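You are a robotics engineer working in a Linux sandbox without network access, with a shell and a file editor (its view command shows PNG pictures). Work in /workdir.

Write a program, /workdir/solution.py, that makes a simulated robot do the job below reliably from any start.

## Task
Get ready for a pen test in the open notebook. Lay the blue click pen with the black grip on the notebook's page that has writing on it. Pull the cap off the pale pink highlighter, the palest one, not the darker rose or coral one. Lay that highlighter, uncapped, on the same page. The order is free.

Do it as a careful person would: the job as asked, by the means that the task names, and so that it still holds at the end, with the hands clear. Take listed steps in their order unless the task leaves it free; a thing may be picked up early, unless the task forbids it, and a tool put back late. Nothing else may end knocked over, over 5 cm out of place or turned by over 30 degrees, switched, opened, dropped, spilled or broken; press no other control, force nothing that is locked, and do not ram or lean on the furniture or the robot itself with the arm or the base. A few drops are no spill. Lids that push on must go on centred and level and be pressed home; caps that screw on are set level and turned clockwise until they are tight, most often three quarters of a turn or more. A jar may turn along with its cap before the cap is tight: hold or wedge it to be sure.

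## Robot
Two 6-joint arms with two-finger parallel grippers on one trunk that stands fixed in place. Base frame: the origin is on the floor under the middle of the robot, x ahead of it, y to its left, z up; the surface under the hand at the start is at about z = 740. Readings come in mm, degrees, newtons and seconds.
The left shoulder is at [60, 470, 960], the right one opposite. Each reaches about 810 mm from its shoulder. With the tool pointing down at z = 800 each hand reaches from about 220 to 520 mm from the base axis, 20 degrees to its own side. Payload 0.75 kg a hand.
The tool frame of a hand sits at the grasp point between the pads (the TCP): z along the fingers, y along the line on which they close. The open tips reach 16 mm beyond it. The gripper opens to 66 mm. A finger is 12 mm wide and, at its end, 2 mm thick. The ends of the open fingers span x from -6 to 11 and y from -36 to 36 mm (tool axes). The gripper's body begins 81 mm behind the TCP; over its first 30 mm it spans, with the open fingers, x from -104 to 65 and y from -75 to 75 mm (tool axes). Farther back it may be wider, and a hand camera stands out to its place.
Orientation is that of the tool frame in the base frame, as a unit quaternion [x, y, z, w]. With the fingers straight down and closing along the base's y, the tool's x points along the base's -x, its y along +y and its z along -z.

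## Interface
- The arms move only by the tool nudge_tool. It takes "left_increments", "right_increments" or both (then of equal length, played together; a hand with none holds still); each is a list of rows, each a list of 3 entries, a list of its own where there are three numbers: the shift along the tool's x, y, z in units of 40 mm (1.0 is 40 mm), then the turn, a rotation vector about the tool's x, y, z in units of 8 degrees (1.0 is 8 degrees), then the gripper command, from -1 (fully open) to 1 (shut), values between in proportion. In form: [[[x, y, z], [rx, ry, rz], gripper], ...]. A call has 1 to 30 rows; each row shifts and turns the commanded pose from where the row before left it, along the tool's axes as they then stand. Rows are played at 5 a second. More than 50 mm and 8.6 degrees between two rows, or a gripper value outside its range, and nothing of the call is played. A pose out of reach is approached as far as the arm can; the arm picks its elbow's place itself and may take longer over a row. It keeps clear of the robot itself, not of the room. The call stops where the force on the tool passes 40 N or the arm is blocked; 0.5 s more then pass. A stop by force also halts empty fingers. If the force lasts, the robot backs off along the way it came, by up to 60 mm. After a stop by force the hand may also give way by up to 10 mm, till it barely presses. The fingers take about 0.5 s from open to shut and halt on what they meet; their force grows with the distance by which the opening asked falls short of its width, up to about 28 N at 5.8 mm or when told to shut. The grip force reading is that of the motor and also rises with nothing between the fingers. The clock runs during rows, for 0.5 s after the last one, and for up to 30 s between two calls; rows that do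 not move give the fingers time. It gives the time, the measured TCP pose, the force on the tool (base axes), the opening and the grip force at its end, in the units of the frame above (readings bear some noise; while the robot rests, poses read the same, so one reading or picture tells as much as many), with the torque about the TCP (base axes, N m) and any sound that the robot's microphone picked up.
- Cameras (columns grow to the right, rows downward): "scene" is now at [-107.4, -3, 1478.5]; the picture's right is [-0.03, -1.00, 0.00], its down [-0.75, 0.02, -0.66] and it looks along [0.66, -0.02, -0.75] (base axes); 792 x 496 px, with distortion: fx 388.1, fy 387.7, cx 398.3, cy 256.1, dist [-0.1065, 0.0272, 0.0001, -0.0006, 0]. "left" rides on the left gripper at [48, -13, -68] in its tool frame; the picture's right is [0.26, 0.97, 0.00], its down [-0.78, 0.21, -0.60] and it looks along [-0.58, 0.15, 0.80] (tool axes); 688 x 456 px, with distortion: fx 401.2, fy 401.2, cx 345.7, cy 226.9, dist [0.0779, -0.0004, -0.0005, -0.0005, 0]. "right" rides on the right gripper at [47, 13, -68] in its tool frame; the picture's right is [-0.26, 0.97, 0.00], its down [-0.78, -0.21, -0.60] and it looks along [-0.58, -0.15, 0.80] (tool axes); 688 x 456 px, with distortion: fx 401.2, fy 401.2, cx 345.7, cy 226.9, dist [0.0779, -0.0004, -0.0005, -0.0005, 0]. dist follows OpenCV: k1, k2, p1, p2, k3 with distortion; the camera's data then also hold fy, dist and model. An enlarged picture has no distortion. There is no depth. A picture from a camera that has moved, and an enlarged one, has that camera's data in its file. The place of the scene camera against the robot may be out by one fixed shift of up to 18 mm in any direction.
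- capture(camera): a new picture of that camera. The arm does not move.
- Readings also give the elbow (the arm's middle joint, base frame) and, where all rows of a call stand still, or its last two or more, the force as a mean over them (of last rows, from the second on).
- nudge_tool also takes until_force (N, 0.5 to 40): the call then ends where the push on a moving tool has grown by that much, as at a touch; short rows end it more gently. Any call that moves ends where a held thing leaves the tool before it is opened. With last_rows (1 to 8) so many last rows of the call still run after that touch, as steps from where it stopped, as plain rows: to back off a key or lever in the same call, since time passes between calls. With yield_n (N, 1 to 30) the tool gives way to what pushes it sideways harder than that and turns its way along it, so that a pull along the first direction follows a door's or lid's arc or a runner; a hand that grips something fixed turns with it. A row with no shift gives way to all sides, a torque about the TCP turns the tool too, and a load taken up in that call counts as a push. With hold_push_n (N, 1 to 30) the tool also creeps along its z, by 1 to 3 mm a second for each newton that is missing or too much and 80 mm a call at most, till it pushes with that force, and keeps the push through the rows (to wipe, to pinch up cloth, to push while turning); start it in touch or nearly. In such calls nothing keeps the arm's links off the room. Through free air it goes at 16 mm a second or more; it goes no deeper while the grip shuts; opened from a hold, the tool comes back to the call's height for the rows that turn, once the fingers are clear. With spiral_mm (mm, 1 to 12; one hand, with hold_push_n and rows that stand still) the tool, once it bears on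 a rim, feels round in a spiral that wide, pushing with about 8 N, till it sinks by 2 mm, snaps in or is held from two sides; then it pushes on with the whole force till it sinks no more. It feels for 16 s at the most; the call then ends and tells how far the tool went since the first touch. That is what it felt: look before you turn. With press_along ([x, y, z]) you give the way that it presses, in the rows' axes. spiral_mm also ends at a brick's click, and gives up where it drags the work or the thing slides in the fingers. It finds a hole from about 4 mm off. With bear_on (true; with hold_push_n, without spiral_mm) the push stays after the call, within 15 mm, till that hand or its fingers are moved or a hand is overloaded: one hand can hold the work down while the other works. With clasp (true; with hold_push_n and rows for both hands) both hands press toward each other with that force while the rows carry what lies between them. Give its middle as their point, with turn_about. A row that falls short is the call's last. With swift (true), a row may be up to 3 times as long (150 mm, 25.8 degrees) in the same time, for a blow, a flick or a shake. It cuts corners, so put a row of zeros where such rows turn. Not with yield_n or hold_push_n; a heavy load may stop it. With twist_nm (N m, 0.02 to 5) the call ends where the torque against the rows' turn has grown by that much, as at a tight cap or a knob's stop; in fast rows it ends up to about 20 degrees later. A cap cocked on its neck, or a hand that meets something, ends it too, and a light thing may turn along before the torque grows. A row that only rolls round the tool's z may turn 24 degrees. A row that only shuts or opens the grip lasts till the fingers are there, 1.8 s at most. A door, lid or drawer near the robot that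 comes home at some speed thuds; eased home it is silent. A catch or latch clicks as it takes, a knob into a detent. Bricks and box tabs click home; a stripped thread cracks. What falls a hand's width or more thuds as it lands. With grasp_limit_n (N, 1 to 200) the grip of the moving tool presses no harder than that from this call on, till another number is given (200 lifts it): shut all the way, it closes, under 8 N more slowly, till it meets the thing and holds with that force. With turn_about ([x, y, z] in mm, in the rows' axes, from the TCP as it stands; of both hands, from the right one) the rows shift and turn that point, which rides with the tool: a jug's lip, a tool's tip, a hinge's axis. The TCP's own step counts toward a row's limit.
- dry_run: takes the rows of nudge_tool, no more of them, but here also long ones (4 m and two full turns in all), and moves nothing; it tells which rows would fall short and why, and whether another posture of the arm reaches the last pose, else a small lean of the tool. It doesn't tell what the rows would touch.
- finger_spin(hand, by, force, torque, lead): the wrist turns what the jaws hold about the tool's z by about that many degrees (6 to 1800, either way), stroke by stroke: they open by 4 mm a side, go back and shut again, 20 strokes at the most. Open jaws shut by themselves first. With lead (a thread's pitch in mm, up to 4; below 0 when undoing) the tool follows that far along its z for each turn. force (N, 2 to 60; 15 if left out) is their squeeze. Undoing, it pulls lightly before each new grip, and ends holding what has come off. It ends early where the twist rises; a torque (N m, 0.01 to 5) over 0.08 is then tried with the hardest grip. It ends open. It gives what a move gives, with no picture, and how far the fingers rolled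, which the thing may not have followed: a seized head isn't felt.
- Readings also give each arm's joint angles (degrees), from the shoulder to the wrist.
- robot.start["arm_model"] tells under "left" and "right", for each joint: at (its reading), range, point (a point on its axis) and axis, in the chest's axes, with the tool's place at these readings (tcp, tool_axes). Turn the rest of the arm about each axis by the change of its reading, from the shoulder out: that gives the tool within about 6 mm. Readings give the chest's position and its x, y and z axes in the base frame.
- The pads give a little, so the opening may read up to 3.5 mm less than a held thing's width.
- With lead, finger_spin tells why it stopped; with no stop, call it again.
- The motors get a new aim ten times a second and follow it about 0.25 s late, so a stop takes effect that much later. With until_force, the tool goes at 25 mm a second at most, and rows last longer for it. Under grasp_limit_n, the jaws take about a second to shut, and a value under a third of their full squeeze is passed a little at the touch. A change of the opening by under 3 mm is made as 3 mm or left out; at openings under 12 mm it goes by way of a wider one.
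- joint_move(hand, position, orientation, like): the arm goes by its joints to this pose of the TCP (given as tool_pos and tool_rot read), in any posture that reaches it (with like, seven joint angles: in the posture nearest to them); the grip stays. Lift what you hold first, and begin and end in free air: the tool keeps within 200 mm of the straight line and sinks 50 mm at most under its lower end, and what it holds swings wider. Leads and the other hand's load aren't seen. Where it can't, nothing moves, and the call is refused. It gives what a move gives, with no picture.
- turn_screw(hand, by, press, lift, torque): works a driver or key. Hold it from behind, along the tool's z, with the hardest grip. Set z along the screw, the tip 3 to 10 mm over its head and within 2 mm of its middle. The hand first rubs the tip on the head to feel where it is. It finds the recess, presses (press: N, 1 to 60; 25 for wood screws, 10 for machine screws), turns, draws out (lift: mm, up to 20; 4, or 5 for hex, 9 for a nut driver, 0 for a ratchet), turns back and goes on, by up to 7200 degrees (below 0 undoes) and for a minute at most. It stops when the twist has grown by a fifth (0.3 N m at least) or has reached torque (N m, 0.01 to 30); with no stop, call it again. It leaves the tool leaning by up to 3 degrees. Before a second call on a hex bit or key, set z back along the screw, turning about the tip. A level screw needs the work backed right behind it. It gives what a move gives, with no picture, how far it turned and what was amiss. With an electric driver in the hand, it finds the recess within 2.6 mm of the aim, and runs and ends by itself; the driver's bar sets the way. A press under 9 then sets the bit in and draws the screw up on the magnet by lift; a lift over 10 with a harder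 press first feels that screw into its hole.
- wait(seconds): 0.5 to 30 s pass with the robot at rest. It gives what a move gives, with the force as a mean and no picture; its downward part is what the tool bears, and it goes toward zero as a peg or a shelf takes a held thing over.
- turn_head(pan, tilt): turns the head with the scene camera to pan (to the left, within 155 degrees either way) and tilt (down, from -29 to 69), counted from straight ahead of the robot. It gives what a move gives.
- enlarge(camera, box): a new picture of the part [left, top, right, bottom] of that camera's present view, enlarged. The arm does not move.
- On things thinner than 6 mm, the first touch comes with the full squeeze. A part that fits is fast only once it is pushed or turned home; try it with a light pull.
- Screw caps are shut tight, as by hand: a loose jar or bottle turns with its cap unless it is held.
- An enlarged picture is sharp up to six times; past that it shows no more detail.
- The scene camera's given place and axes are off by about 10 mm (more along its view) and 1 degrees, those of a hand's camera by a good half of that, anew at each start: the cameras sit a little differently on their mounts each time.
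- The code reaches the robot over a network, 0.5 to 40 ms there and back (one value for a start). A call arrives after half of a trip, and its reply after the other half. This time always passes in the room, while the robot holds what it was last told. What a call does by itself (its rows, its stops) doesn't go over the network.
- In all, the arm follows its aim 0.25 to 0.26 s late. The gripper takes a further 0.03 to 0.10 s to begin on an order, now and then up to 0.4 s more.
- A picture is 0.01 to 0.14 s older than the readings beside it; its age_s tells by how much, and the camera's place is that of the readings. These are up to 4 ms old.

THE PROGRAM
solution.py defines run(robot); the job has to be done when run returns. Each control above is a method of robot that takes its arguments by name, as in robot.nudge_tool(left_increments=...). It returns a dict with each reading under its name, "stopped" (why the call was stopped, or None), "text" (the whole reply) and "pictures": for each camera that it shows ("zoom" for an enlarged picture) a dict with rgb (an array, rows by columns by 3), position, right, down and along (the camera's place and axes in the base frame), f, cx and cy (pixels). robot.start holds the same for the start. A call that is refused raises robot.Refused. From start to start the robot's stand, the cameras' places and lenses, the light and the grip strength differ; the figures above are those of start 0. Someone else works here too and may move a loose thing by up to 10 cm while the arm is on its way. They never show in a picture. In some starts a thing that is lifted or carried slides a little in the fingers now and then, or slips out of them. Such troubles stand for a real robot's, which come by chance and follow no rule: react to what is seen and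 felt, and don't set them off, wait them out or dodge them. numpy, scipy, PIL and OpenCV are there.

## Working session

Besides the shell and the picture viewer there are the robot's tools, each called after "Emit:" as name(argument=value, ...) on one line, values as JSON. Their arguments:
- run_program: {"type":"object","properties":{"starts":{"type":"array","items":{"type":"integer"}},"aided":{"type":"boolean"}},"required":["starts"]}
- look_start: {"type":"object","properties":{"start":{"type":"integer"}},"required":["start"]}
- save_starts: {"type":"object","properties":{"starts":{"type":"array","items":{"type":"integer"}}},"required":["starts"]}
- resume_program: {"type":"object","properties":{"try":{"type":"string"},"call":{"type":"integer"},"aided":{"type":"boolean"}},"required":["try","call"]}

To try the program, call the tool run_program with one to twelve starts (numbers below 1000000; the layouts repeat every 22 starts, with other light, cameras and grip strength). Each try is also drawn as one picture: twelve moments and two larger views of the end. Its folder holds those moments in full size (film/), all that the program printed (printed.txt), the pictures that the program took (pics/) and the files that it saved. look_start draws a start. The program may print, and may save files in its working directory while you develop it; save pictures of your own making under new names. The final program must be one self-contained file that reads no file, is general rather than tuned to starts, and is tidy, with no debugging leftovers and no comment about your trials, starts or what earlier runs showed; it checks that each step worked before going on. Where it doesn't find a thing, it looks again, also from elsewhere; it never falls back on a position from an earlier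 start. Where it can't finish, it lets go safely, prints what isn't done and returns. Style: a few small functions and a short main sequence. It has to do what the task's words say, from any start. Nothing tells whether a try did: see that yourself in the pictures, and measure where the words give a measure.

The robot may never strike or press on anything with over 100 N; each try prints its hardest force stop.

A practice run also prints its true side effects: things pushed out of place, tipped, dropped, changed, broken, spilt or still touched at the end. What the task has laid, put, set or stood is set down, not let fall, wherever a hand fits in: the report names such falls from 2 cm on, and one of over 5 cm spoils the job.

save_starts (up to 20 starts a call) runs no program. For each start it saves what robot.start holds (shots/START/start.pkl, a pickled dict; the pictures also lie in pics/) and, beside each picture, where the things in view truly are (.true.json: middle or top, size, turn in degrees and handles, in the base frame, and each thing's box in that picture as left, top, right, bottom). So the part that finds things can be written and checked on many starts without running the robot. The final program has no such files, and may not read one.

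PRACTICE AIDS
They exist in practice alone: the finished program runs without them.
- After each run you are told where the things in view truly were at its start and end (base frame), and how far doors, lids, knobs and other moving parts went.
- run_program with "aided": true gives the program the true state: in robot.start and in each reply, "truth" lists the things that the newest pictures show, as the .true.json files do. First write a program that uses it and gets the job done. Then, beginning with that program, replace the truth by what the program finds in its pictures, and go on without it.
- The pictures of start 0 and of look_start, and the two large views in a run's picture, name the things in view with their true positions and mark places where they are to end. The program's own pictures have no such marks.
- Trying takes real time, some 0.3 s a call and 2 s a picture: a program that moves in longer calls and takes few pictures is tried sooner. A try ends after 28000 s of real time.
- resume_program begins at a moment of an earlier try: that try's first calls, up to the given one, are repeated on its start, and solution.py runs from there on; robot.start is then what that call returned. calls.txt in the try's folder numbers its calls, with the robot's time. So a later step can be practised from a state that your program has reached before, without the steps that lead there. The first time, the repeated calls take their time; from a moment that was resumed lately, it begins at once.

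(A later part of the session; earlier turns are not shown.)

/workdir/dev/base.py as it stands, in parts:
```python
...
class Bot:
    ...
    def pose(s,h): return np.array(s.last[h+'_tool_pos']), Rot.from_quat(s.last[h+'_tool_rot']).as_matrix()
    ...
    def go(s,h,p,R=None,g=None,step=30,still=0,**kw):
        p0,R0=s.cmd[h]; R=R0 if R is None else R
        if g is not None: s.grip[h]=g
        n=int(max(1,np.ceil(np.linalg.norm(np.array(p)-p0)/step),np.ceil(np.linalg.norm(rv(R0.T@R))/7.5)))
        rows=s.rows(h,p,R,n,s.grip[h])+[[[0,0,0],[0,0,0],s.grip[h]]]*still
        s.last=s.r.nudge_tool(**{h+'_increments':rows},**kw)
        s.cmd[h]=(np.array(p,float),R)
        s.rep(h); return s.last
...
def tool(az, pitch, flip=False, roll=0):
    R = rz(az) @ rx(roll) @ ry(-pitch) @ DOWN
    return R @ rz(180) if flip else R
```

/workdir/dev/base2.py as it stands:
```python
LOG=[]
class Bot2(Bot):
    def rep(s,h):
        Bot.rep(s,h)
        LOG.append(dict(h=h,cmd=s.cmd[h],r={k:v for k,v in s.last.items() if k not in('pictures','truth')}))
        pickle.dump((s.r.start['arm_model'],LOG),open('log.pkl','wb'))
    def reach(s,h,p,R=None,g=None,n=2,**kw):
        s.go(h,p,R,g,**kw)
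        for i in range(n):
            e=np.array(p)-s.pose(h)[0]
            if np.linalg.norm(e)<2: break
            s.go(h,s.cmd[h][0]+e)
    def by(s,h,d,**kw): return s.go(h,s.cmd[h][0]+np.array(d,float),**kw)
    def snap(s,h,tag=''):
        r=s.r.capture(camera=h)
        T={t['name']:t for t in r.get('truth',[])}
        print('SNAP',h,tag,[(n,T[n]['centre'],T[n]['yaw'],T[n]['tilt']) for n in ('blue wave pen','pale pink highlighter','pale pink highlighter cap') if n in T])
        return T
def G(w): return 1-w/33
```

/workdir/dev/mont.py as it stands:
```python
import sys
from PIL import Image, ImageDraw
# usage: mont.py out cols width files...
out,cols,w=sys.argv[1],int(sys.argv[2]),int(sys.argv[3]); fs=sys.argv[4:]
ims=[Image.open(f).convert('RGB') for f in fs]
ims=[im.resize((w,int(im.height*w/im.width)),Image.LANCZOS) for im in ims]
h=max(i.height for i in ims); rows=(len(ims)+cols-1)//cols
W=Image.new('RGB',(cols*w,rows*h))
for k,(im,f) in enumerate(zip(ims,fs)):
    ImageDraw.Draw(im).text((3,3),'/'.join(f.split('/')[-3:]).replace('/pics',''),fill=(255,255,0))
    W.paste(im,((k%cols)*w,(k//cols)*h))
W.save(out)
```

View /workdir/pics/a.png

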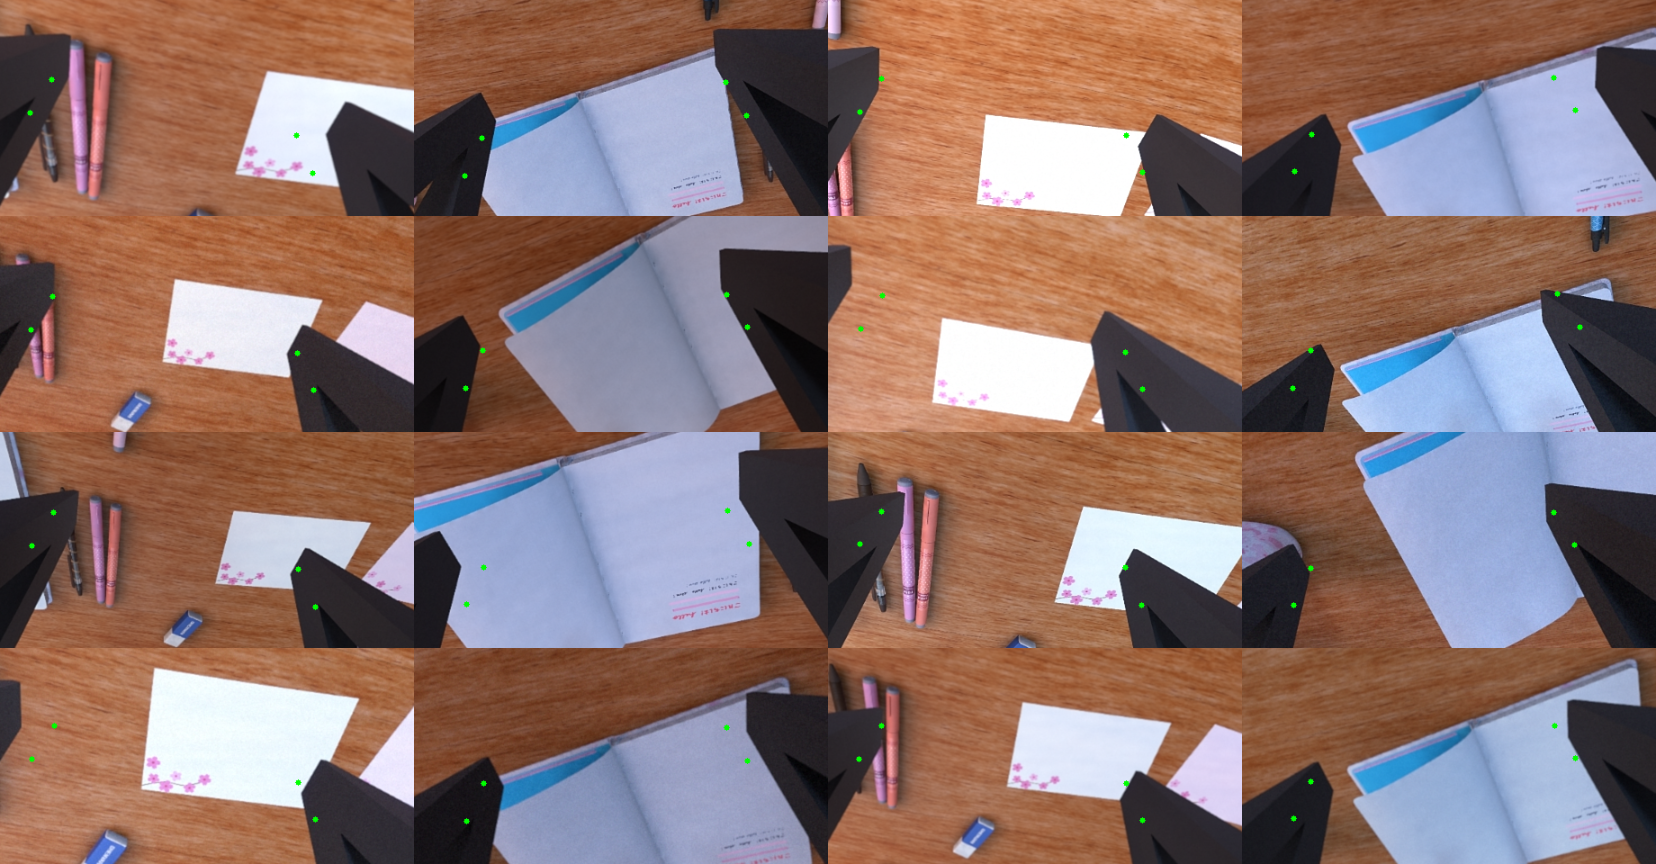

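```bash
cd /workdir; cat >> dev/base2.py <<'E'
def touch(b,h,step=2.5,n=30):
    zs=[b.pose(h)[0][2]]
    for i in range(n):
        b.by(h,[0,0,-step]); zs.append(b.pose(h)[0][2])
        if len(zs)>3 and zs[-3]-zs[-1]<0.4*2*step: break
    print('TOUCH',np.array(zs))
def relax(b,h,dz=2):
    b.by(h,[0,0,b.pose(h)[0][2]+dz-b.cmd[h][0][2]])
def squeeze(b,h,w0,w1,n=4):
    rows=[[[0,0,0],[0,0,0],G(w)] for w in np.linspace(w0,w1,n+1)[1:]]
    b.last=b.r.nudge_tool(**{h+'_increments':rows}); b.grip[h]=G(w1); b.rep(h)
E
cat dev/base.py dev/base2.py > solution.py; cat >> solution.py <<'E'
def run(robot):
    b=Bot2(robot)
    robot.turn_head(pan=0,tilt=52)
    T={t['name']:t for t in robot.start['truth']}
    pen=np.array(T['blue wave pen']['centre']); cap=np.array(T['pale pink highlighter cap']['centre']); page=np.array(T["notebook's left page"]['top'])
    P=np.array([0,0,13.])
    h='right'
    R=tool(0,30); tip=R@P
    b.reach(h,pen-tip+[0,0,45],R,g=G(36)); b.reach(h,pen-tip+[0,0,18])
    touch(b,h); relax(b,h); squeeze(b,h,36,0); b.snap(h,'shut')
    b.by(h,[0,0,55],step=10)
    R=tool(9,30); tip=R@P
    b.reach(h,page+[14,26,25]-tip,R)
    touch(b,h); b.snap(h,'down'); relax(b,h); squeeze(b,h,9,30); b.by(h,[0,0,60],step=10)
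    b.go(h,[350,-220,830],tool(45,30),g=G(50))
    h='left'
    R=tool(0,30); tip=R@P
    b.reach(h,cap-tip+[5,0,45],R,g=G(36)); b.snap(h,'h45'); b.reach(h,cap-tip+[5,0,18]); b.snap(h,'h18')
    touch(b,h); relax(b,h); b.snap(h,'touch'); squeeze(b,h,36,0); b.snap(h,'shut')
    b.by(h,[0,0,35],step=10); b.snap(h,'lifted')
    R=tool(-90,30); tip=R@P
    W=np.array([cap[0]-10,40,745.])
    b.reach(h,W-tip+[0,0,18],R); b.snap(h,'turned')
    touch(b,h); relax(b,h); T=b.snap(h,'down')
    robot.enlarge(camera='scene',box=[280,180,520,340])
    c=np.array(T['pale pink highlighter']['centre']); a=np.radians(T['pale pink highlighter']['yaw']+90); u=np.array([np.cos(a),np.sin(a),0])
    h='right'
    R=tool(np.degrees(a)+180,30); tip=R@P
    g=c+u*40; g[2]=745
    b.reach(h,g-tip+[0,0,45],R,g=G(36)); b.snap(h,'h45'); b.reach(h,g-tip+[0,0,18]); b.snap(h,'h18')
    touch(b,h); relax(b,h); b.snap(h,'touch'); squeeze(b,h,36,0); b.snap(h,'shut')
    robot.enlarge(camera='scene',box=[280,180,520,340])
    b.by('right',[0,0,14]); b.by('left',[0,0,14])
    for i in range(10):
        b.by('right',u*6); b.rep('left')
    b.snap('right','pulled'); b.snap('left','pulled')
    robot.enlarge(camera='scene',box=[280,180,520,340])
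E
cat > dev/show.sh <<'E'
#!/bin/bash
grep -E "${2:-^t=|^SNAP|^TOUCH|Error|Trace}" $1/printed.txt | sed 's/ pics \[\]//; s/stop None//; s/pale pink highlighter/HL/g; s/blue wave //g; s/\.0\b//g' | cut -c1-190
E
chmod +x dev/show.sh
```

```text
(no output)
```

Emit:
run_program(starts=[0], aided=true)

```text
start 0: the program ran to its end; ended at 76 s after 97 calls; force stops 0; side effects: highlighter pink is still touched; highlighter pink/cap is still touched; picture: runs/006_start0/film.png
truly, at the start (base frame, mm): blue wave pen middle [365.0, 1.0, 745.0], turned -90.0 degrees; notebook's left page top [554.0, -50.0, 753.0], turned -81.0 degrees; pale pink highlighter middle [408.0, 100.0, 745.0], turned -90.0 degrees; pale pink highlighter cap middle [351.0, 100.0, 745.0], turned -90.0 degrees; blue wave pen clip middle [409.0, 6.0, 747.0], turned to -0.0 degrees (shut 0.0, open 12.0); blue wave pen button middle [434.0, 0.0, 744.0], slid to -0.0 (shut 0.0, open 5.0); raised right page middle [605.0, -177.0, 786.0], its own corners [[493.0, -133.0, 753.0], [514.0, -258.0, 802.0], [716.0, -227.0, 802.0], [698.0, -101.0, 753.0]], 96% lying open; red felt pen cap middle [577.0, -386.0, 861.0], turned 78.0 degrees; notebook cover middle [606.0, -193.0, 742.0], turned to 180.0 degrees (shut 0.0, open 180.0); brown felt pen cap middle [588.0, -377.0, 861.0], turned -12.0 degrees; coral felt pen cap middle [545.0, 105.0, 746.0], turned -87.0 degrees; white postcard middle [550.0, 300.0, 740.0], turned -84.0 degrees; rose highlighter cap middle [541.0, 86.0, 746.0], turned -83.0 degrees; blossom notebook middle [584.0, -46.0, 747.0], turned -81.0 degrees; pink gel pen button middle [559.0, -422.0, 872.0], slid to -0.0 (shut 0.0, open 5.0); lilac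 propelling pencil clip middle [556.0, -424.0, 847.0], turned to -0.0 degrees (shut 0.0, open 12.0)
truly, at the end (base frame, mm): blue wave pen middle [568.0, -22.0, 758.0], turned -82.0 degrees; notebook's left page top [554.0, -50.0, 753.0], turned -81.0 degrees; pale pink highlighter middle [339.0, -69.0, 755.0], turned -178.0 degrees; pale pink highlighter cap middle [337.0, 47.0, 753.0], turned -178.0 degrees; brown gel pen tip middle [521.0, 54.0, 746.0], slid to -0.0 (shut 0.0, open 4.0); rose highlighter cap middle [541.0, 86.0, 746.0], turned -83.0 degrees; coral felt pen cap middle [545.0, 105.0, 746.0], turned -87.0 degrees; brown gel pen middle [580.0, 63.0, 745.0], turned -81.0 degrees; blossom notebook middle [584.0, -46.0, 747.0], turned -81.0 degrees; rose highlighter middle [597.0, 93.0, 745.0], turned -83.0 degrees; raised right page middle [605.0, -177.0, 786.0], its own corners [[493.0, -133.0, 753.0], [514.0, -258.0, 802.0], [716.0, -227.0, 802.0], [698.0, -101.0, 753.0]], 96% lying open; notebook cover middle [606.0, -193.0, 742.0], turned to 180.0 degrees (shut 0.0, open 180.0); blue wave pen clip middle [611.0, -10.0, 761.0], turned to -0.0 degrees (shut 0.0, open 12.0); coral felt pen middle [601.0, 108.0, 745.0], turned -87.0 degrees; brown gel pen clip middle [616.0, 65.0, 748.0], turned to -0.0 degrees (shut 0.0, open 12.0); blue wave pen button middle [637.0, -13.0, 758.0], slid to -0.0 (shut 0.0, open 5.0)
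truly, parts that move: blue wave pen clip turns from 0 (shut) to 12 (open) degrees: -0 at the start, -0 to -0 on the way, -0 at the end; blue wave pen button slides from 0 (shut) to 5 (open) mm: -0 at the start, -0 to -0 on the way, -0 at the end; notebook cover turns from 0 (shut) to 180 (open) degrees: 180 at the start, 180 to 180 on the way, 180 at the end; pink gel pen button slides from 0 (shut) to 5 (open) mm: -0 at the start, -0 to -0 on the way, -0 at the end; lilac propelling pencil clip turns from 0 (shut) to 12 (open) degrees: -0 at the start, -0 to -0 on the way, -0 at the end; brown gel pen tip slides from 0 (shut) to 4 (open) mm: -0 at the start, -0 to -0 on the way, -0 at the end; brown gel pen clip turns from 0 (shut) to 12 (open) degrees: -0 at the start, -0 to -0 on the way, -0 at the end; brown gel pen button slides from 0 (shut) to 5 (open) mm: -0 at the start, -0 to -0 on the way, -0 at the end
 0.8  0.2] F [9.8, 11.1, -8.9] w 9.2 gf 27.6 stop None pics []
t=71.6 left cmd [340.6  45.8 776.2] pos [340.5  46.2 768. ] err [-0.1  0.4 -8.2] rot [ 0.7  0.2 -0.2] F [5.2, -7.7, -6.8] w 10.2 gf 26.0 stop None pics []
t=72.3 right cmd [342.1 -86.4 775.7] pos [341.  -87.1 765. ] err [ -1.1  -0.7 -10.7] rot [-0.8  0.9  0.3] F [10.8, 10.7, -9.6] w 9.2 gf 27.4 stop None pics []
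t=72.3 left cmd [340.6  45.8 776.2] pos [340.4  46.3 767.9] err [-0.2  0.5 -8.3] rot [ 0.7  0.2 -0.2] F [6.0, -7.8, -6.8] w 10.2 gf 26.0 stop None pics []
t=73.1 right cmd [342.3 -92.4 775.7] pos [341.1 -93.  765.6] err [ -1.2  -0.6 -10.1] rot [-0.8  0.9  0.3] F [10.6, 10.4, -8.0] w 9.2 gf 27.2 stop None pics []
t=73.1 left cmd [340.6  45.8 776.2] pos [340.4  46.3 767.9] err [-0.2  0.5 -8.3] rot [ 0.7  0.2 -0.2] F [6.0, -7.8, -6.9] w 10.2 gf 25.8 stop None pics []
t=73.8 right cmd [342.5 -98.4 775.7] pos [340.4 -99.4 766.8] err [-2.1 -1.  -8.9] rot [-0.7  0.9  0.1] F [10.1, 10.2, -9.6] w 9.2 gf 27.2 stop None pics []
t=73.8 left cmd [340.6  45.8 776.2] pos [340.4  46.3 767.9] err [-0.2  0.5 -8.3] rot [ 0.7  0.2 -0.2] F [6.1, -8.2, -6.3] w 10.2 gf 25.6 stop None pics []
t=74.5 right cmd [ 342.7 -104.4  775.7] pos [ 341.  -104.4  766.8] err [-1.7  0.  -8.9] rot [-0.8  0.8  0.2] F [10.5, 9.6, -8.7] w 9.2 gf 28.0 stop None pics []
t=74.5 left cmd [340.6  45.8 776.2] pos [340.4  46.3 767.9] err [-0.2  0.5 -8.3] rot [ 0.7  0.2 -0.2] F [5.9, -7.9, -7.1] w 10.2 gf 26.1 stop None pics []
t=75.3 right cmd [ 342.9 -110.4  775.7] pos [ 341.4 -110.3  767.6] err [-1.5  0.1 -8.1] rot [-0.7  0.7  0.2] F [9.9, 9.4, -9.0] w 9.2 gf 27.2 stop None pics []
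t=75.3 left cmd [340.6  45.8 776.2] pos [340.4  46.3 767.9] err [-0.2  0.5 -8.3] rot [ 0.7  0.2 -0.2] F [5.1, -8.8, -6.8] w 10.2 gf 26.4 stop None pics []
t=76.0 right cmd [ 343.1 -116.4  775.7] pos [ 342.3 -116.1  767.9] err [-0.8  0.3 -7.8] rot [-0.7  0.8  0.1] F [9.4, 9.4, -9.1] w 9.2 gf 27.1 stop None pics []
t=76.0 left cmd [340.6  45.8 776.2] pos [340.4  46.3 767.9] err [-0.2  0.5 -8.3] rot [ 0.7  0.2 -0.2] F [5.6, -7.6, -7.3] w 10.2 gf 25.6 stop None pics []
SNAP right pulled [('blue wave pen', [568.0, -22.0, 758.0], -82.0, 89), ('pale pink highlighter', [339.0, -69.0, 755.0], -178.0, 88), ('pale pink highlighter cap', [337.0, 47.0, 753.0], -178.0, 90)]
SNAP left pulled [('blue wave pen', [568.0, -22.0, 758.0], -82.0, 89), ('pale pink highlighter', [339.0, -69.0, 755.0], -178.0, 88), ('pale pink highlighter cap', [337.0, 47.0, 753.0], -178.0, 90)]
```

```bash
cd /workdir; dev/show.sh runs/006_start0 '^SNAP|^TOUCH' | sed "s/('pen'[^)]*), ('HL'/('HL'/"; dev/show.sh runs/006_start0 '^t=' | tail -26 | head -16;  dev/show.sh runs/006_start0 '^t=' | sed -n '9,16p'; cd runs/006_start0/pics; python3 /workdir/dev/mont.py /workdir/pics/a.png 4 460 $(ls *.png | tail -n +6) 
```

```text
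TOUCH [771.2 770.7 769.7 767.7 765.  762.  759.1 758.7 758.6]
SNAP right shut [('HL', [408, 100, 745], -90, 90), ('HL cap', [351, 100, 745], -90, 90)]
TOUCH [791.  787.4 783.4 780.6 781.  780. ]
SNAP right down [('HL', [408, 100, 745], -90, 90)]
SNAP left h45 [('HL', [408, 100, 745], -90, 90), ('HL cap', [351, 100, 745], -90, 90)]
SNAP left h18 [('HL', [408, 100, 745], -90, 90), ('HL cap', [351, 100, 745], -90, 90)]
TOUCH [774.9 772.  768.1 765.  762.1 759.8 757.2 757.2 757.1]
SNAP left touch [('HL', [408, 100, 745], -90, 90), ('HL cap', [351, 100, 745], -90, 90)]
SNAP left shut [('HL', [408, 104, 745], -87, 90), ('HL cap', [351, 102, 745], -87, 90)]
SNAP left lifted [('HL', [406, 106, 769], -87, 89), ('HL cap', [350, 104, 769], -87, 89)]
SNAP left turned [('HL', [341, -10, 758], -178, 88), ('HL cap', [339, 47, 760], -178, 88)]
TOUCH [774.9 772.8 770.4 767.3 764.3 763.3 761.9 760.3 760.2]
SNAP left down [('HL', [340, -11, 745], -178, 90), ('HL cap', [339, 45, 746], -178, 89)]
SNAP right h45 [('HL', [340, -11, 745], -178, 90), ('HL cap', [339, 46, 746], -178, 89)]
SNAP right h18 [('HL', [340, -11, 745], -178, 90), ('HL cap', [339, 46, 746], -178, 89)]
TOUCH [773.7 770.3 768.9 765.9 763.4 760.1 759.8 759.7]
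SNAP right touch [('HL', [340, -11, 745], -178, 90), ('HL cap', [339, 46, 746], -178, 90)]
SNAP right shut [('HL', [340, -11, 745], -179, 90), ('HL cap', [339, 46, 746], -178, 90)]
SNAP right pulled [('HL', [339, -69, 755], -178, 88), ('HL cap', [337, 47, 753], -178, 90)]
SNAP left pulled [('HL', [339, -69, 755], -178, 88), ('HL cap', [337, 47, 753], -178, 90)]
t=63.9 right cmd [341.  -56.4 753.6] pos [342.4 -57.4 759.8] err [ 1.4 -1.   6.2] rot [ 0.3 -0.2  0. ] F [-8.4, -9.4, 8.9] w 36 gf 0.1 
t=64.6 right cmd [341.  -56.4 751.1] pos [342.8 -57.2 759.7] err [ 1.8 -0.8  8.6] rot [ 0.4 -0.2 -0. ] F [-10.9, -15.1, 14] w 35.6 gf 0.1 
t=65.3 right cmd [341.  -56.4 761.7] pos [342.5 -57.  759.8] err [ 1.5 -0.6 -1.9] rot [-0.1 -0.2  0.1] F [-4.4, -3.4, 0.2] w 36.3 gf 0.1 
t=67.1 right cmd [341.  -56.4 761.7] pos [342.9 -57.4 759.5] err [ 1.9 -1.  -2.2] rot [-0.3  0.1 -0.4] F [-0.6, -0.7, 0.1] w 9.2 gf 27.8 
t=67.9 right cmd [341.  -56.4 775.7] pos [339.9 -58.9 761.8] err [ -1.1  -2.5 -13.9] rot [-1.1  1.  -0.3] F [3.6, 8.1, -13.2] w 9.2 gf 27.4 
t=68.6 left cmd [340.6  45.8 776.2] pos [337.7  45.  764.6] err [ -2.9  -0.8 -11.6] rot [ 0.9  0.4 -0.2] F [4.9, -11.2, -10] w 10.2 gf 26.1 
t=69.4 right cmd [341.3 -62.4 775.7] pos [338.7 -58.1 767.4] err [-2.6  4.3 -8.3] rot [-0.5  0.7 -0.1] F [10.3, 17.9, -10] w 9.2 gf 27.9 
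t=69.4 left cmd [340.6  45.8 776.2] pos [337.5  44.  767.2] err [-3.1 -1.8 -9. ] rot [ 0.7  0.3 -0.3] F [3.1, -11, -7.7] w 10.2 gf 26 
t=70.1 right cmd [341.5 -68.4 775.7] pos [341.  -68.6 765.7] err [ -0.5  -0.2 -10. ] rot [-0.8  0.8 -0.1] F [9.7, 11.2, -9.4] w 9.2 gf 27.8 
t=70.1 left cmd [340.6  45.8 776.2] pos [340.   45.7 768. ] err [-0.6 -0.1 -8.2] rot [ 0.8  0.2 -0.3] F [5.7, -8.7, -5.9] w 10.2 gf 25.7 
t=70.9 right cmd [341.7 -74.4 775.7] pos [341.  -75.5 764.9] err [ -0.7  -1.1 -10.8] rot [-0.9  0.8  0.2] F [9.4, 11.2, -8.9] w 9.2 gf 27.4 
t=70.9 left cmd [340.6  45.8 776.2] pos [340.4  46.1 768. ] err [-0.2  0.3 -8.2] rot [ 0.7  0.2 -0.2] F [6.4, -7.8, -7.2] w 10.2 gf 26 
t=71.6 right cmd [341.9 -80.4 775.7] pos [341.3 -81.2 764.8] err [ -0.6  -0.8 -10.9] rot [-0.9  0.8  0.2] F [9.8, 11.1, -8.9] w 9.2 gf 27.6 
t=71.6 left cmd [340.6  45.8 776.2] pos [340.5  46.2 768. ] err [-0.1  0.4 -8.2] rot [ 0.7  0.2 -0.2] F [5.2, -7.7, -6.8] w 10.2 gf 26 
t=72.3 right cmd [342.1 -86.4 775.7] pos [341.  -87.1 765. ] err [ -1.1  -0.7 -10.7] rot [-0.8  0.9  0.3] F [10.8, 10.7, -9.6] w 9.2 gf 27.4 
t=72.3 left cmd [340.6  45.8 776.2] pos [340.4  46.3 767.9] err [-0.2  0.5 -8.3] rot [ 0.7  0.2 -0.2] F [6, -7.8, -6.8] w 10.2 gf 26 
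t=9.1 right cmd [354.3  -1.4 757.4] pos [358.5  -0.4 765. ] err [4.2 1.  7.6] rot [ 0.3 -0.4 -0.3] F [0.1, 0.1, 5.8] w 36 gf 0 
t=9.8 right cmd [354.3  -1.4 754.9] pos [358.4  -0.6 762. ] err [4.1 0.8 7.1] rot [ 0.2 -0.4 -0.2] F [0, -1.3, 5.6] w 36 gf 0 
t=10.6 right cmd [354.3  -1.4 752.4] pos [358.3  -0.8 759.1] err [4.  0.6 6.7] rot [ 0.1 -0.4 -0.1] F [-1.4, -2.2, 6.1] w 36 gf 0.1 
t=11.3 right cmd [354.3  -1.4 749.9] pos [358.4  -0.5 758.7] err [4.1 0.9 8.8] rot [ 0.3 -0.5 -0.2] F [-2.1, -2.6, 8.1] w 36.3 gf 0.6 
t=12 right cmd [354.3  -1.4 747.4] pos [358.4  -0.3 758.6] err [ 4.1  1.1 11.2] rot [ 0.1 -0.6 -0.1] F [-4.8, -8.8, 11.2] w 36.6 gf 0.7 
t=12.8 right cmd [354.3  -1.4 760.6] pos [358.1  -0.6 758.4] err [ 3.8  0.8 -2.2] rot [-0.2 -0.6  0.2] F [3.1, 4.9, -1] w 35.6 gf 0 
t=15 right cmd [354.3  -1.4 760.6] pos [357.   -0.8 758.3] err [ 2.7  0.6 -2.3] rot [-0.3 -0.6  0.1] F [3.6, 7.6, 0.1] w 9.2 gf 27.9 
t=16.8 right cmd [354.3  -1.4 815.6] pos [354.8  -5.3 797.1] err [  0.5  -3.9 -18.5] rot [-1.7  0.2 -0.2] F [2.9, 6.3, -8.5] w 9.2 gf 28 
```

View /workdir/pics/a.png

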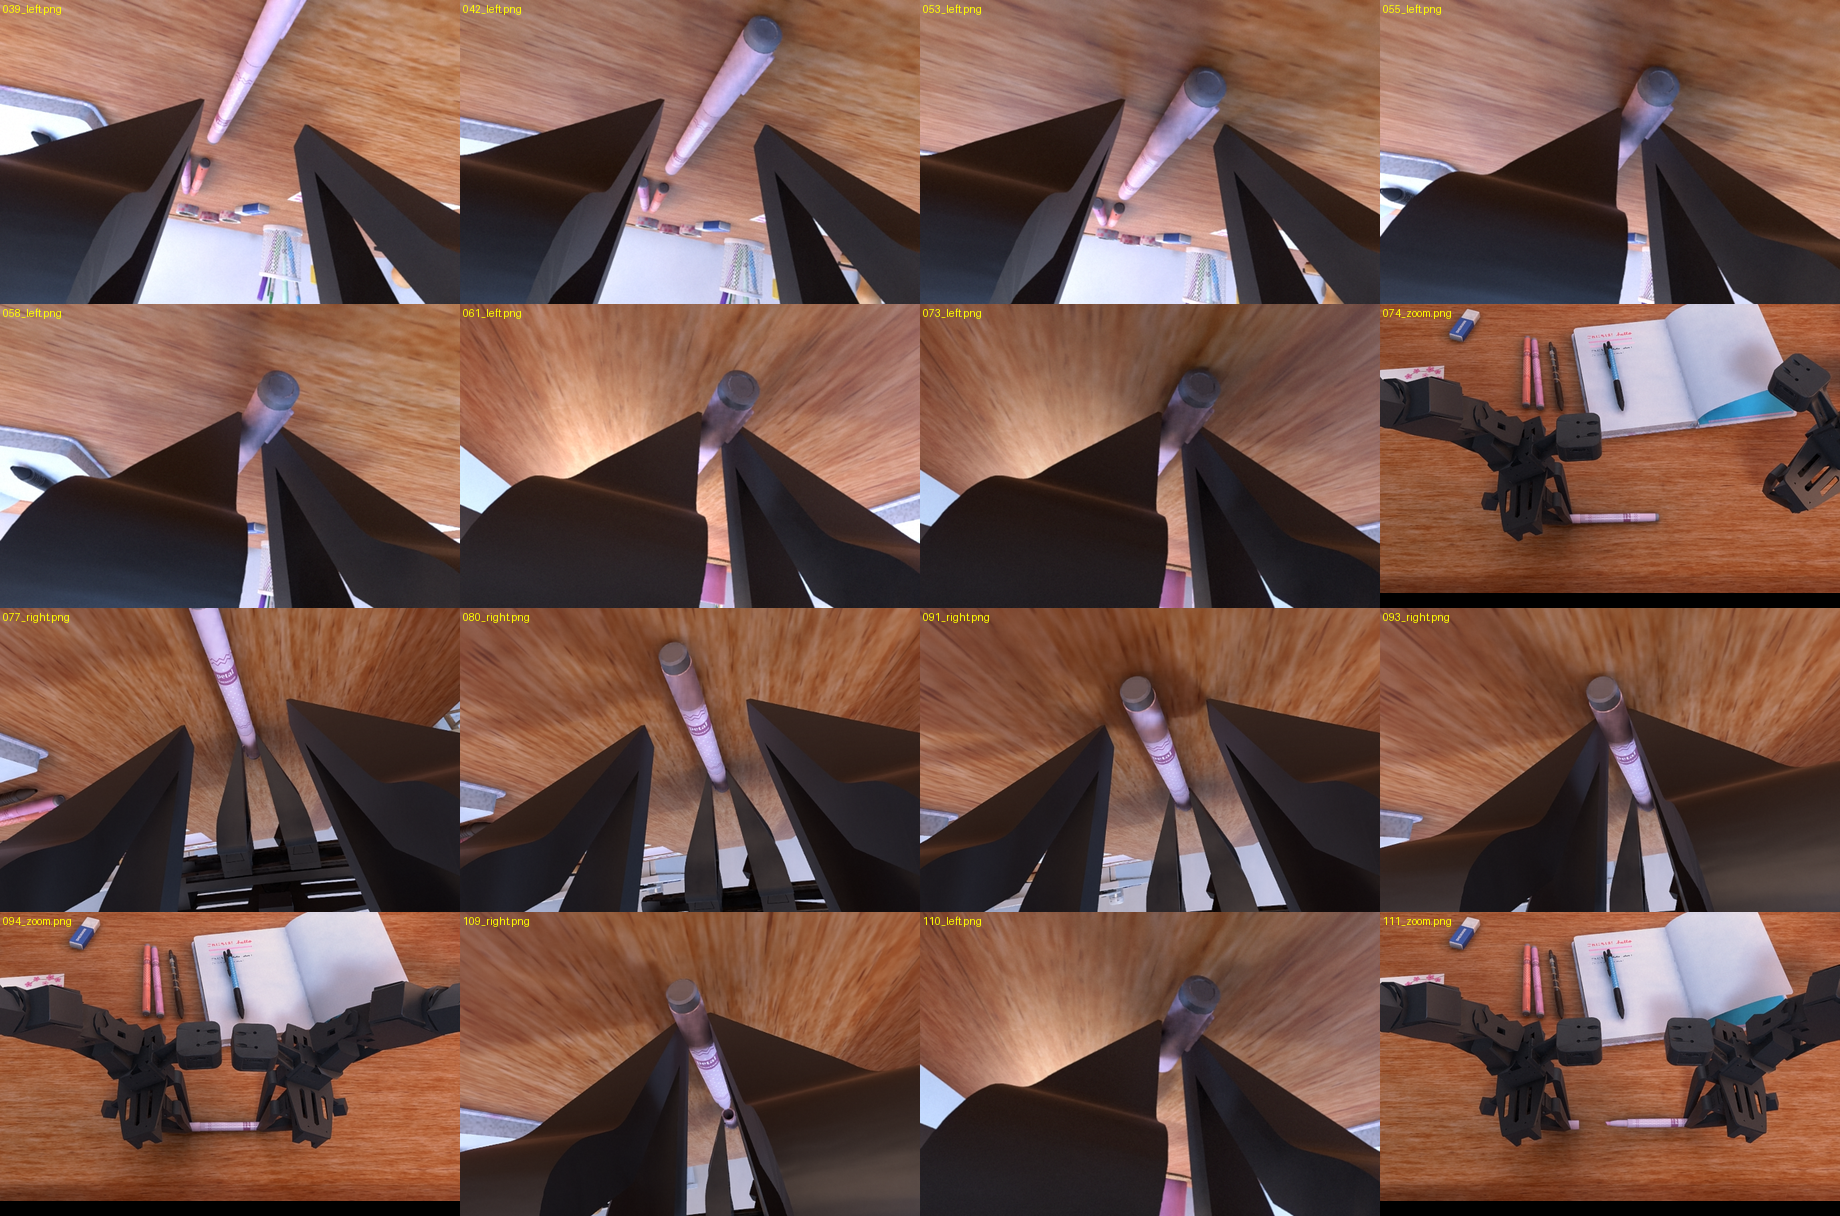

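```bash
cd /workdir; cat > dev/an4.py <<'E'
import pickle,numpy as np,cv2
from scipy.spatial.transform import Rotation as Rot
np.set_printoptions(precision=1,suppress=True,linewidth=200)
def proj(c,P):
    d=(P-c['position'])@np.array([c['right'],c['down'],c['along']]).T
    x,y=d[...,0]/d[...,2],d[...,1]/d[...,2]
    k1,k2,p1,p2,k3=c.get('dist',np.zeros(5)); r=x*x+y*y; s=1+r*(k1+r*(k2+r*k3))
    return np.stack([c['cx']+c['f']*(x*s+2*p1*x*y+p2*(r+2*x*x)),c['cy']+c.get('fy',c['f'])*(y*s+p1*(r+2*y*y)+2*p2*x*y)],-1)
out={'left':[],'right':[]}; tiles=[]
for s in range(40):
    d=pickle.load(open(f'shots/{s}/start.pkl','rb'))
    for h in('left','right'):
        c=d['pictures'][h]; p=np.array(d[h+'_tool_pos']); R=Rot.from_quat(d[h+'_tool_rot']).as_matrix()
        X,Y=np.meshgrid(np.arange(35,-25,-.25),np.arange(-60,60,.25),indexing='ij')
        uv=proj(c,p+np.stack([X,Y,X*0+16],-1)@R.T).astype('f4')
        im=cv2.remap(c['rgb'],uv,None,cv2.INTER_LINEAR)
        red=cv2.GaussianBlur(im[...,0].astype('f4'),(0,0),1)
        lo,hi=np.percentile(red,[5,70])
        m=cv2.morphologyEx((red<lo+0.4*(hi-lo)).astype('u1'),cv2.MORPH_OPEN,np.ones((3,3)))
        n,lab,st,_=cv2.connectedComponentsWithStats(m); T=[]
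        for sg in(-1,1):
            side=lab[-8:,:][:, (Y[0]*sg>25)]; k=np.bincount(side[side>0]).argmax()
            sc=np.where(lab==k,X-0.8*sg*Y,-1e9); i=np.unravel_index(sc.argmax(),sc.shape); T.append((X[i],Y[i])); cv2.circle(im,i[::-1],3,(0,255,0),-1)
        T=np.array(T); out[h].append([*T.mean(0),T[1,1]-T[0,1],T[1,0]-T[0,0]])
        if s<10: tiles.append(im[:,:,::-1])
for h in out:
    o=np.array(out[h]); print(h,'median',np.median(o,0),'mean',o.mean(0),'sd',o.std(0)); print(o.T)
cv2.imwrite('pics/a.png',cv2.resize(np.vstack([np.hstack(tiles[i:i+4]) for i in range(0,20,4)]),None,fx=.7,fy=.7))
E
python3 dev/an4.py
```

```text
Traceback (most recent call last):
  File "/workdir/dev/an4.py", line 22, in <module>
    side=lab[-8:,:][:, (Y[0]*sg>25)]; k=np.bincount(side[side>0]).argmax()
                                        ~~~~~~~~~~~~~~~~~~~~~~~~~~~~~~~~^^
ValueError: attempt to get argmax of an empty sequence
```

View /workdir/pics/a.png

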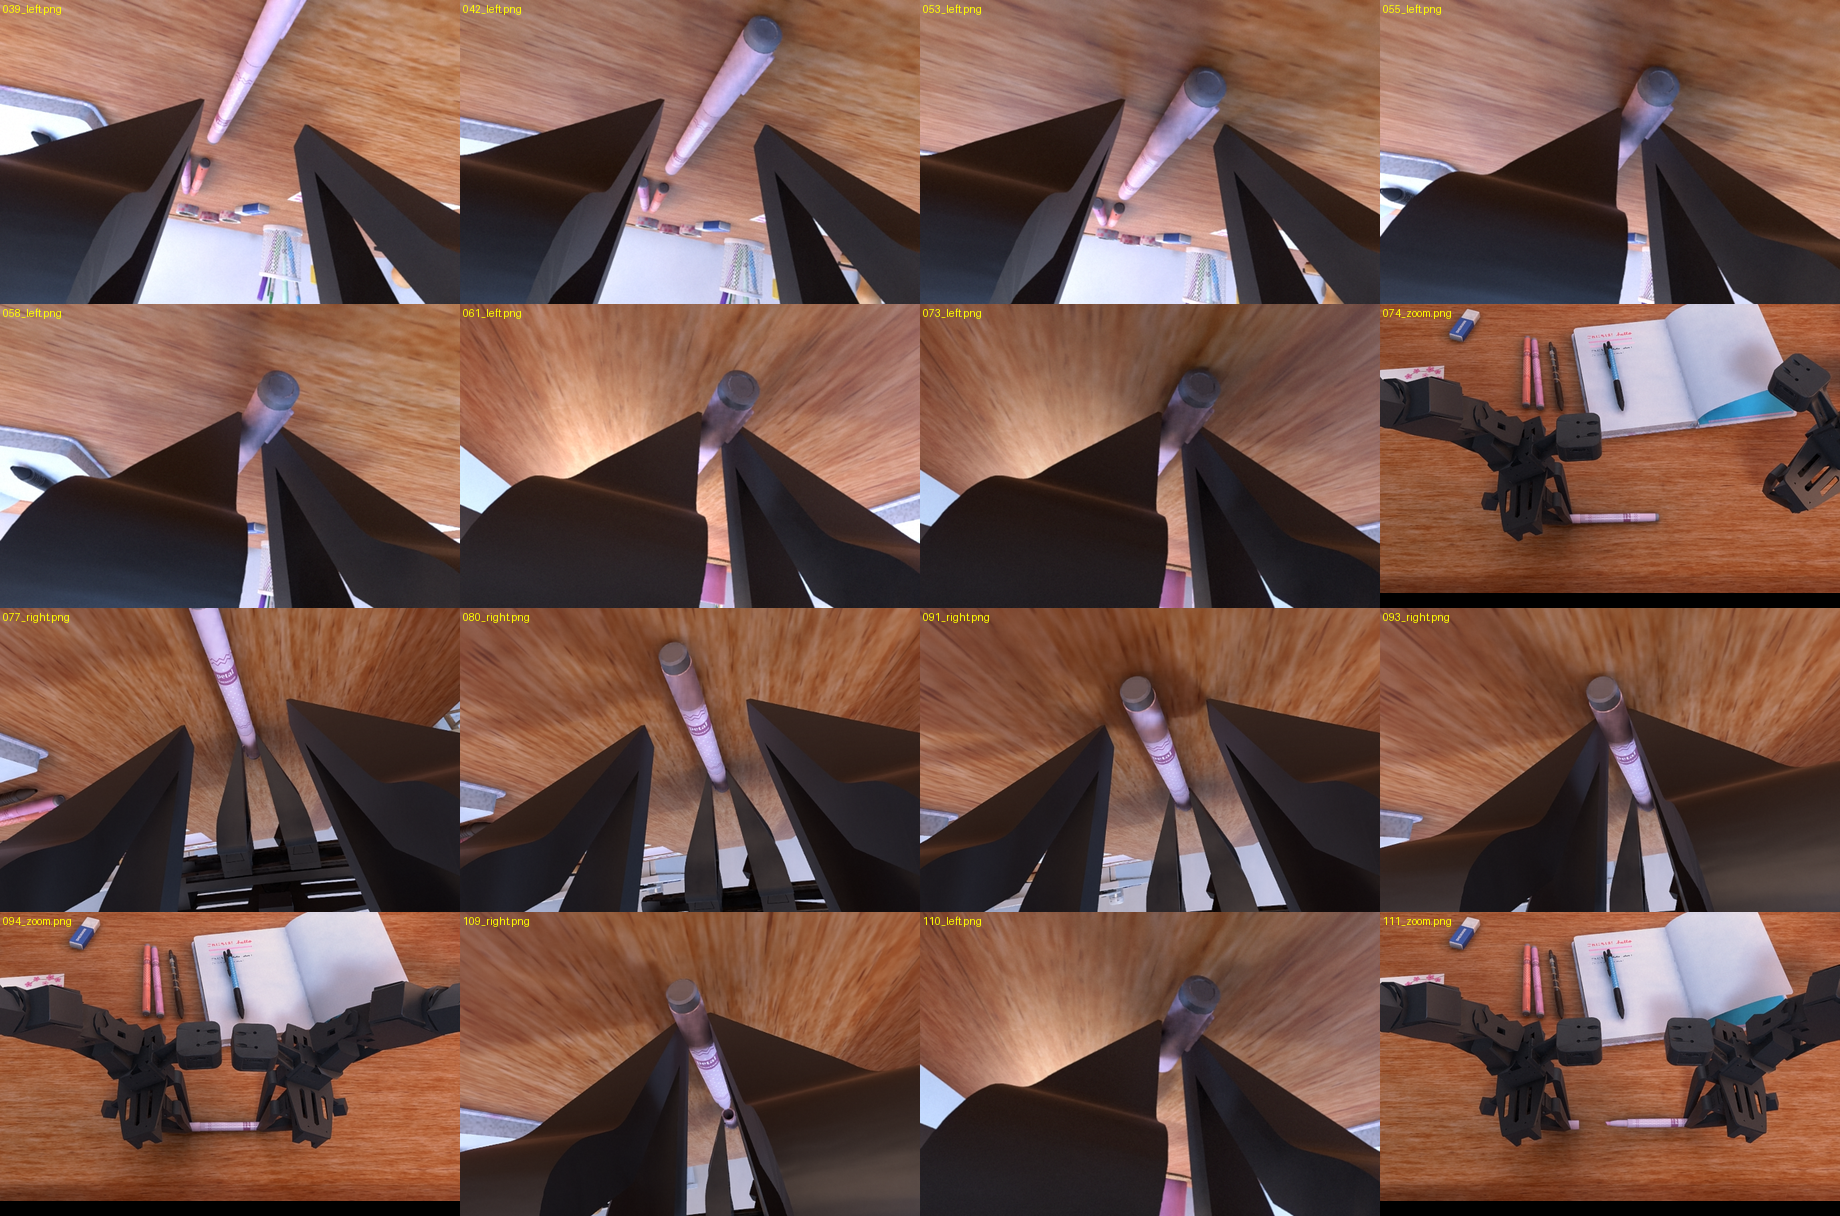

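```bash
cd /workdir; sed -i 's/side=lab\[-8:,:\]\[:, (Y\[0\]\*sg>25)\]/side=lab[:, (Y[0]*sg>15)]/; s/np.arange(-60,60,.25)/np.arange(-70,70,.25)/' dev/an4.py; python3 dev/an4.py
```

```text
left median [ 9.2  2.6 65.  -0.2] mean [10.4  2.8 63.3 -4.1] sd [5.8 4.4 8.3 9.6]
[[  5.5  12.1   7.5   8.9  25.9   8.2  10.    8.2   8.6   6.6  14.    4.8  10.6   5.9   4.8  13.4  10.   21.4  23.    6.2   4.4  21.4   9.8   9.9  10.4   8.5   5.9  14.5   3.9  15.5   7.5  24.1
   -0.1   6.1  11.5   8.9   5.6  14.    9.5  10. ]
 [  7.9   5.6   1.9   1.8   9.   -1.2  -9.   -3.   -2.    1.8   5.8  -2.8  -2.1   2.   -0.6   3.4   5.6  11.2   6.4  -1.6   0.6   9.9   5.9   4.4  -4.5   2.6   5.2  -0.4   2.6   6.2   0.    6.8
    3.    0.5   1.5   3.4   0.6   6.4   3.6  12.4]
 [ 68.2  71.2  72.2  59.5  49.5  64.5  63.5  68.   60.   60.5  65.5  67.5  62.8  61.5  63.8  64.2  71.8  49.   41.8  61.8  67.2  52.2  63.8  73.2  66.   70.2  64.5  68.2  66.2  43.   62.   42.
   68.5  66.   72.5  57.2  70.8  68.2  73.2  70.8]
 [ -0.5   0.8   0.5  -0.2 -18.2   0.    0.    0.    0.2  -0.8   0.5  -0.5  -0.8  -0.2  -1.   -0.2   0.  -27.2 -24.    0.   -0.8 -27.2  -0.5   0.2  -0.8   0.5  -1.2   0.    0.2 -39.    0.  -21.8
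   -0.2  -0.2  -0.5  -0.2  -1.2  -0.5   0.    0. ]]
right median [ 6.8  0.5 65.6  0.1] mean [ 6.9  2.8 60.9  1. ] sd [ 4.5  7.7 13.   4.4]
[[  5.4   9.4   4.8   1.8   5.4  11.2   1.2   5.1   4.5  24.    0.6   2.    6.    7.8   9.5  -1.5   9.2   5.1   9.6   7.6   5.1   6.9   3.5  10.2   9.4   6.2   9.8  11.2   7.1   5.4   9.2  -0.5
   10.4   6.6   1.4   9.9   9.2  14.1   8.8   4.8]
 [  2.6  13.6   8.1   6.    3.9  -0.6  -0.1  -2.5  20.2 -12.6   3.1  -1.8   2.2  -1.4  -0.4  -4.   -2.5  20.6  18.6   1.    3.9   2.5  -0.6   3.4  -1.   23.1  -2.4  -1.9   3.5  -5.2   0.5  -2.9
    2.   18.1   0.5  -0.1  -1.1   1.2  -1.8  -5.4]
 [ 66.2  35.8  70.2  65.5  70.2  65.8  59.2  67.5  23.5  53.2  59.8  72.   78.5  66.2  66.2  72.   69.5  34.8  28.8  63.   65.8  63.   69.2  65.8  70.   33.2  62.2  59.2  65.5  70.   63.   63.8
   64.   35.2  64.5  66.2  68.2  60.   70.   68.8]
 [  0.2   8.2   0.    0.    0.2   0.    0.5   0.2 -10.5  22.   -0.2  -0.5   1.   -0.5  -0.5   0.    0.5   4.2  -4.8   0.8   0.2  -0.8   1.5   0.   -0.2   7.    0.    0.5  -0.2  -0.2   0.5   0.
   -0.2   8.2  -0.2   0.2   0.    0.2   0.5   0.5]]
```

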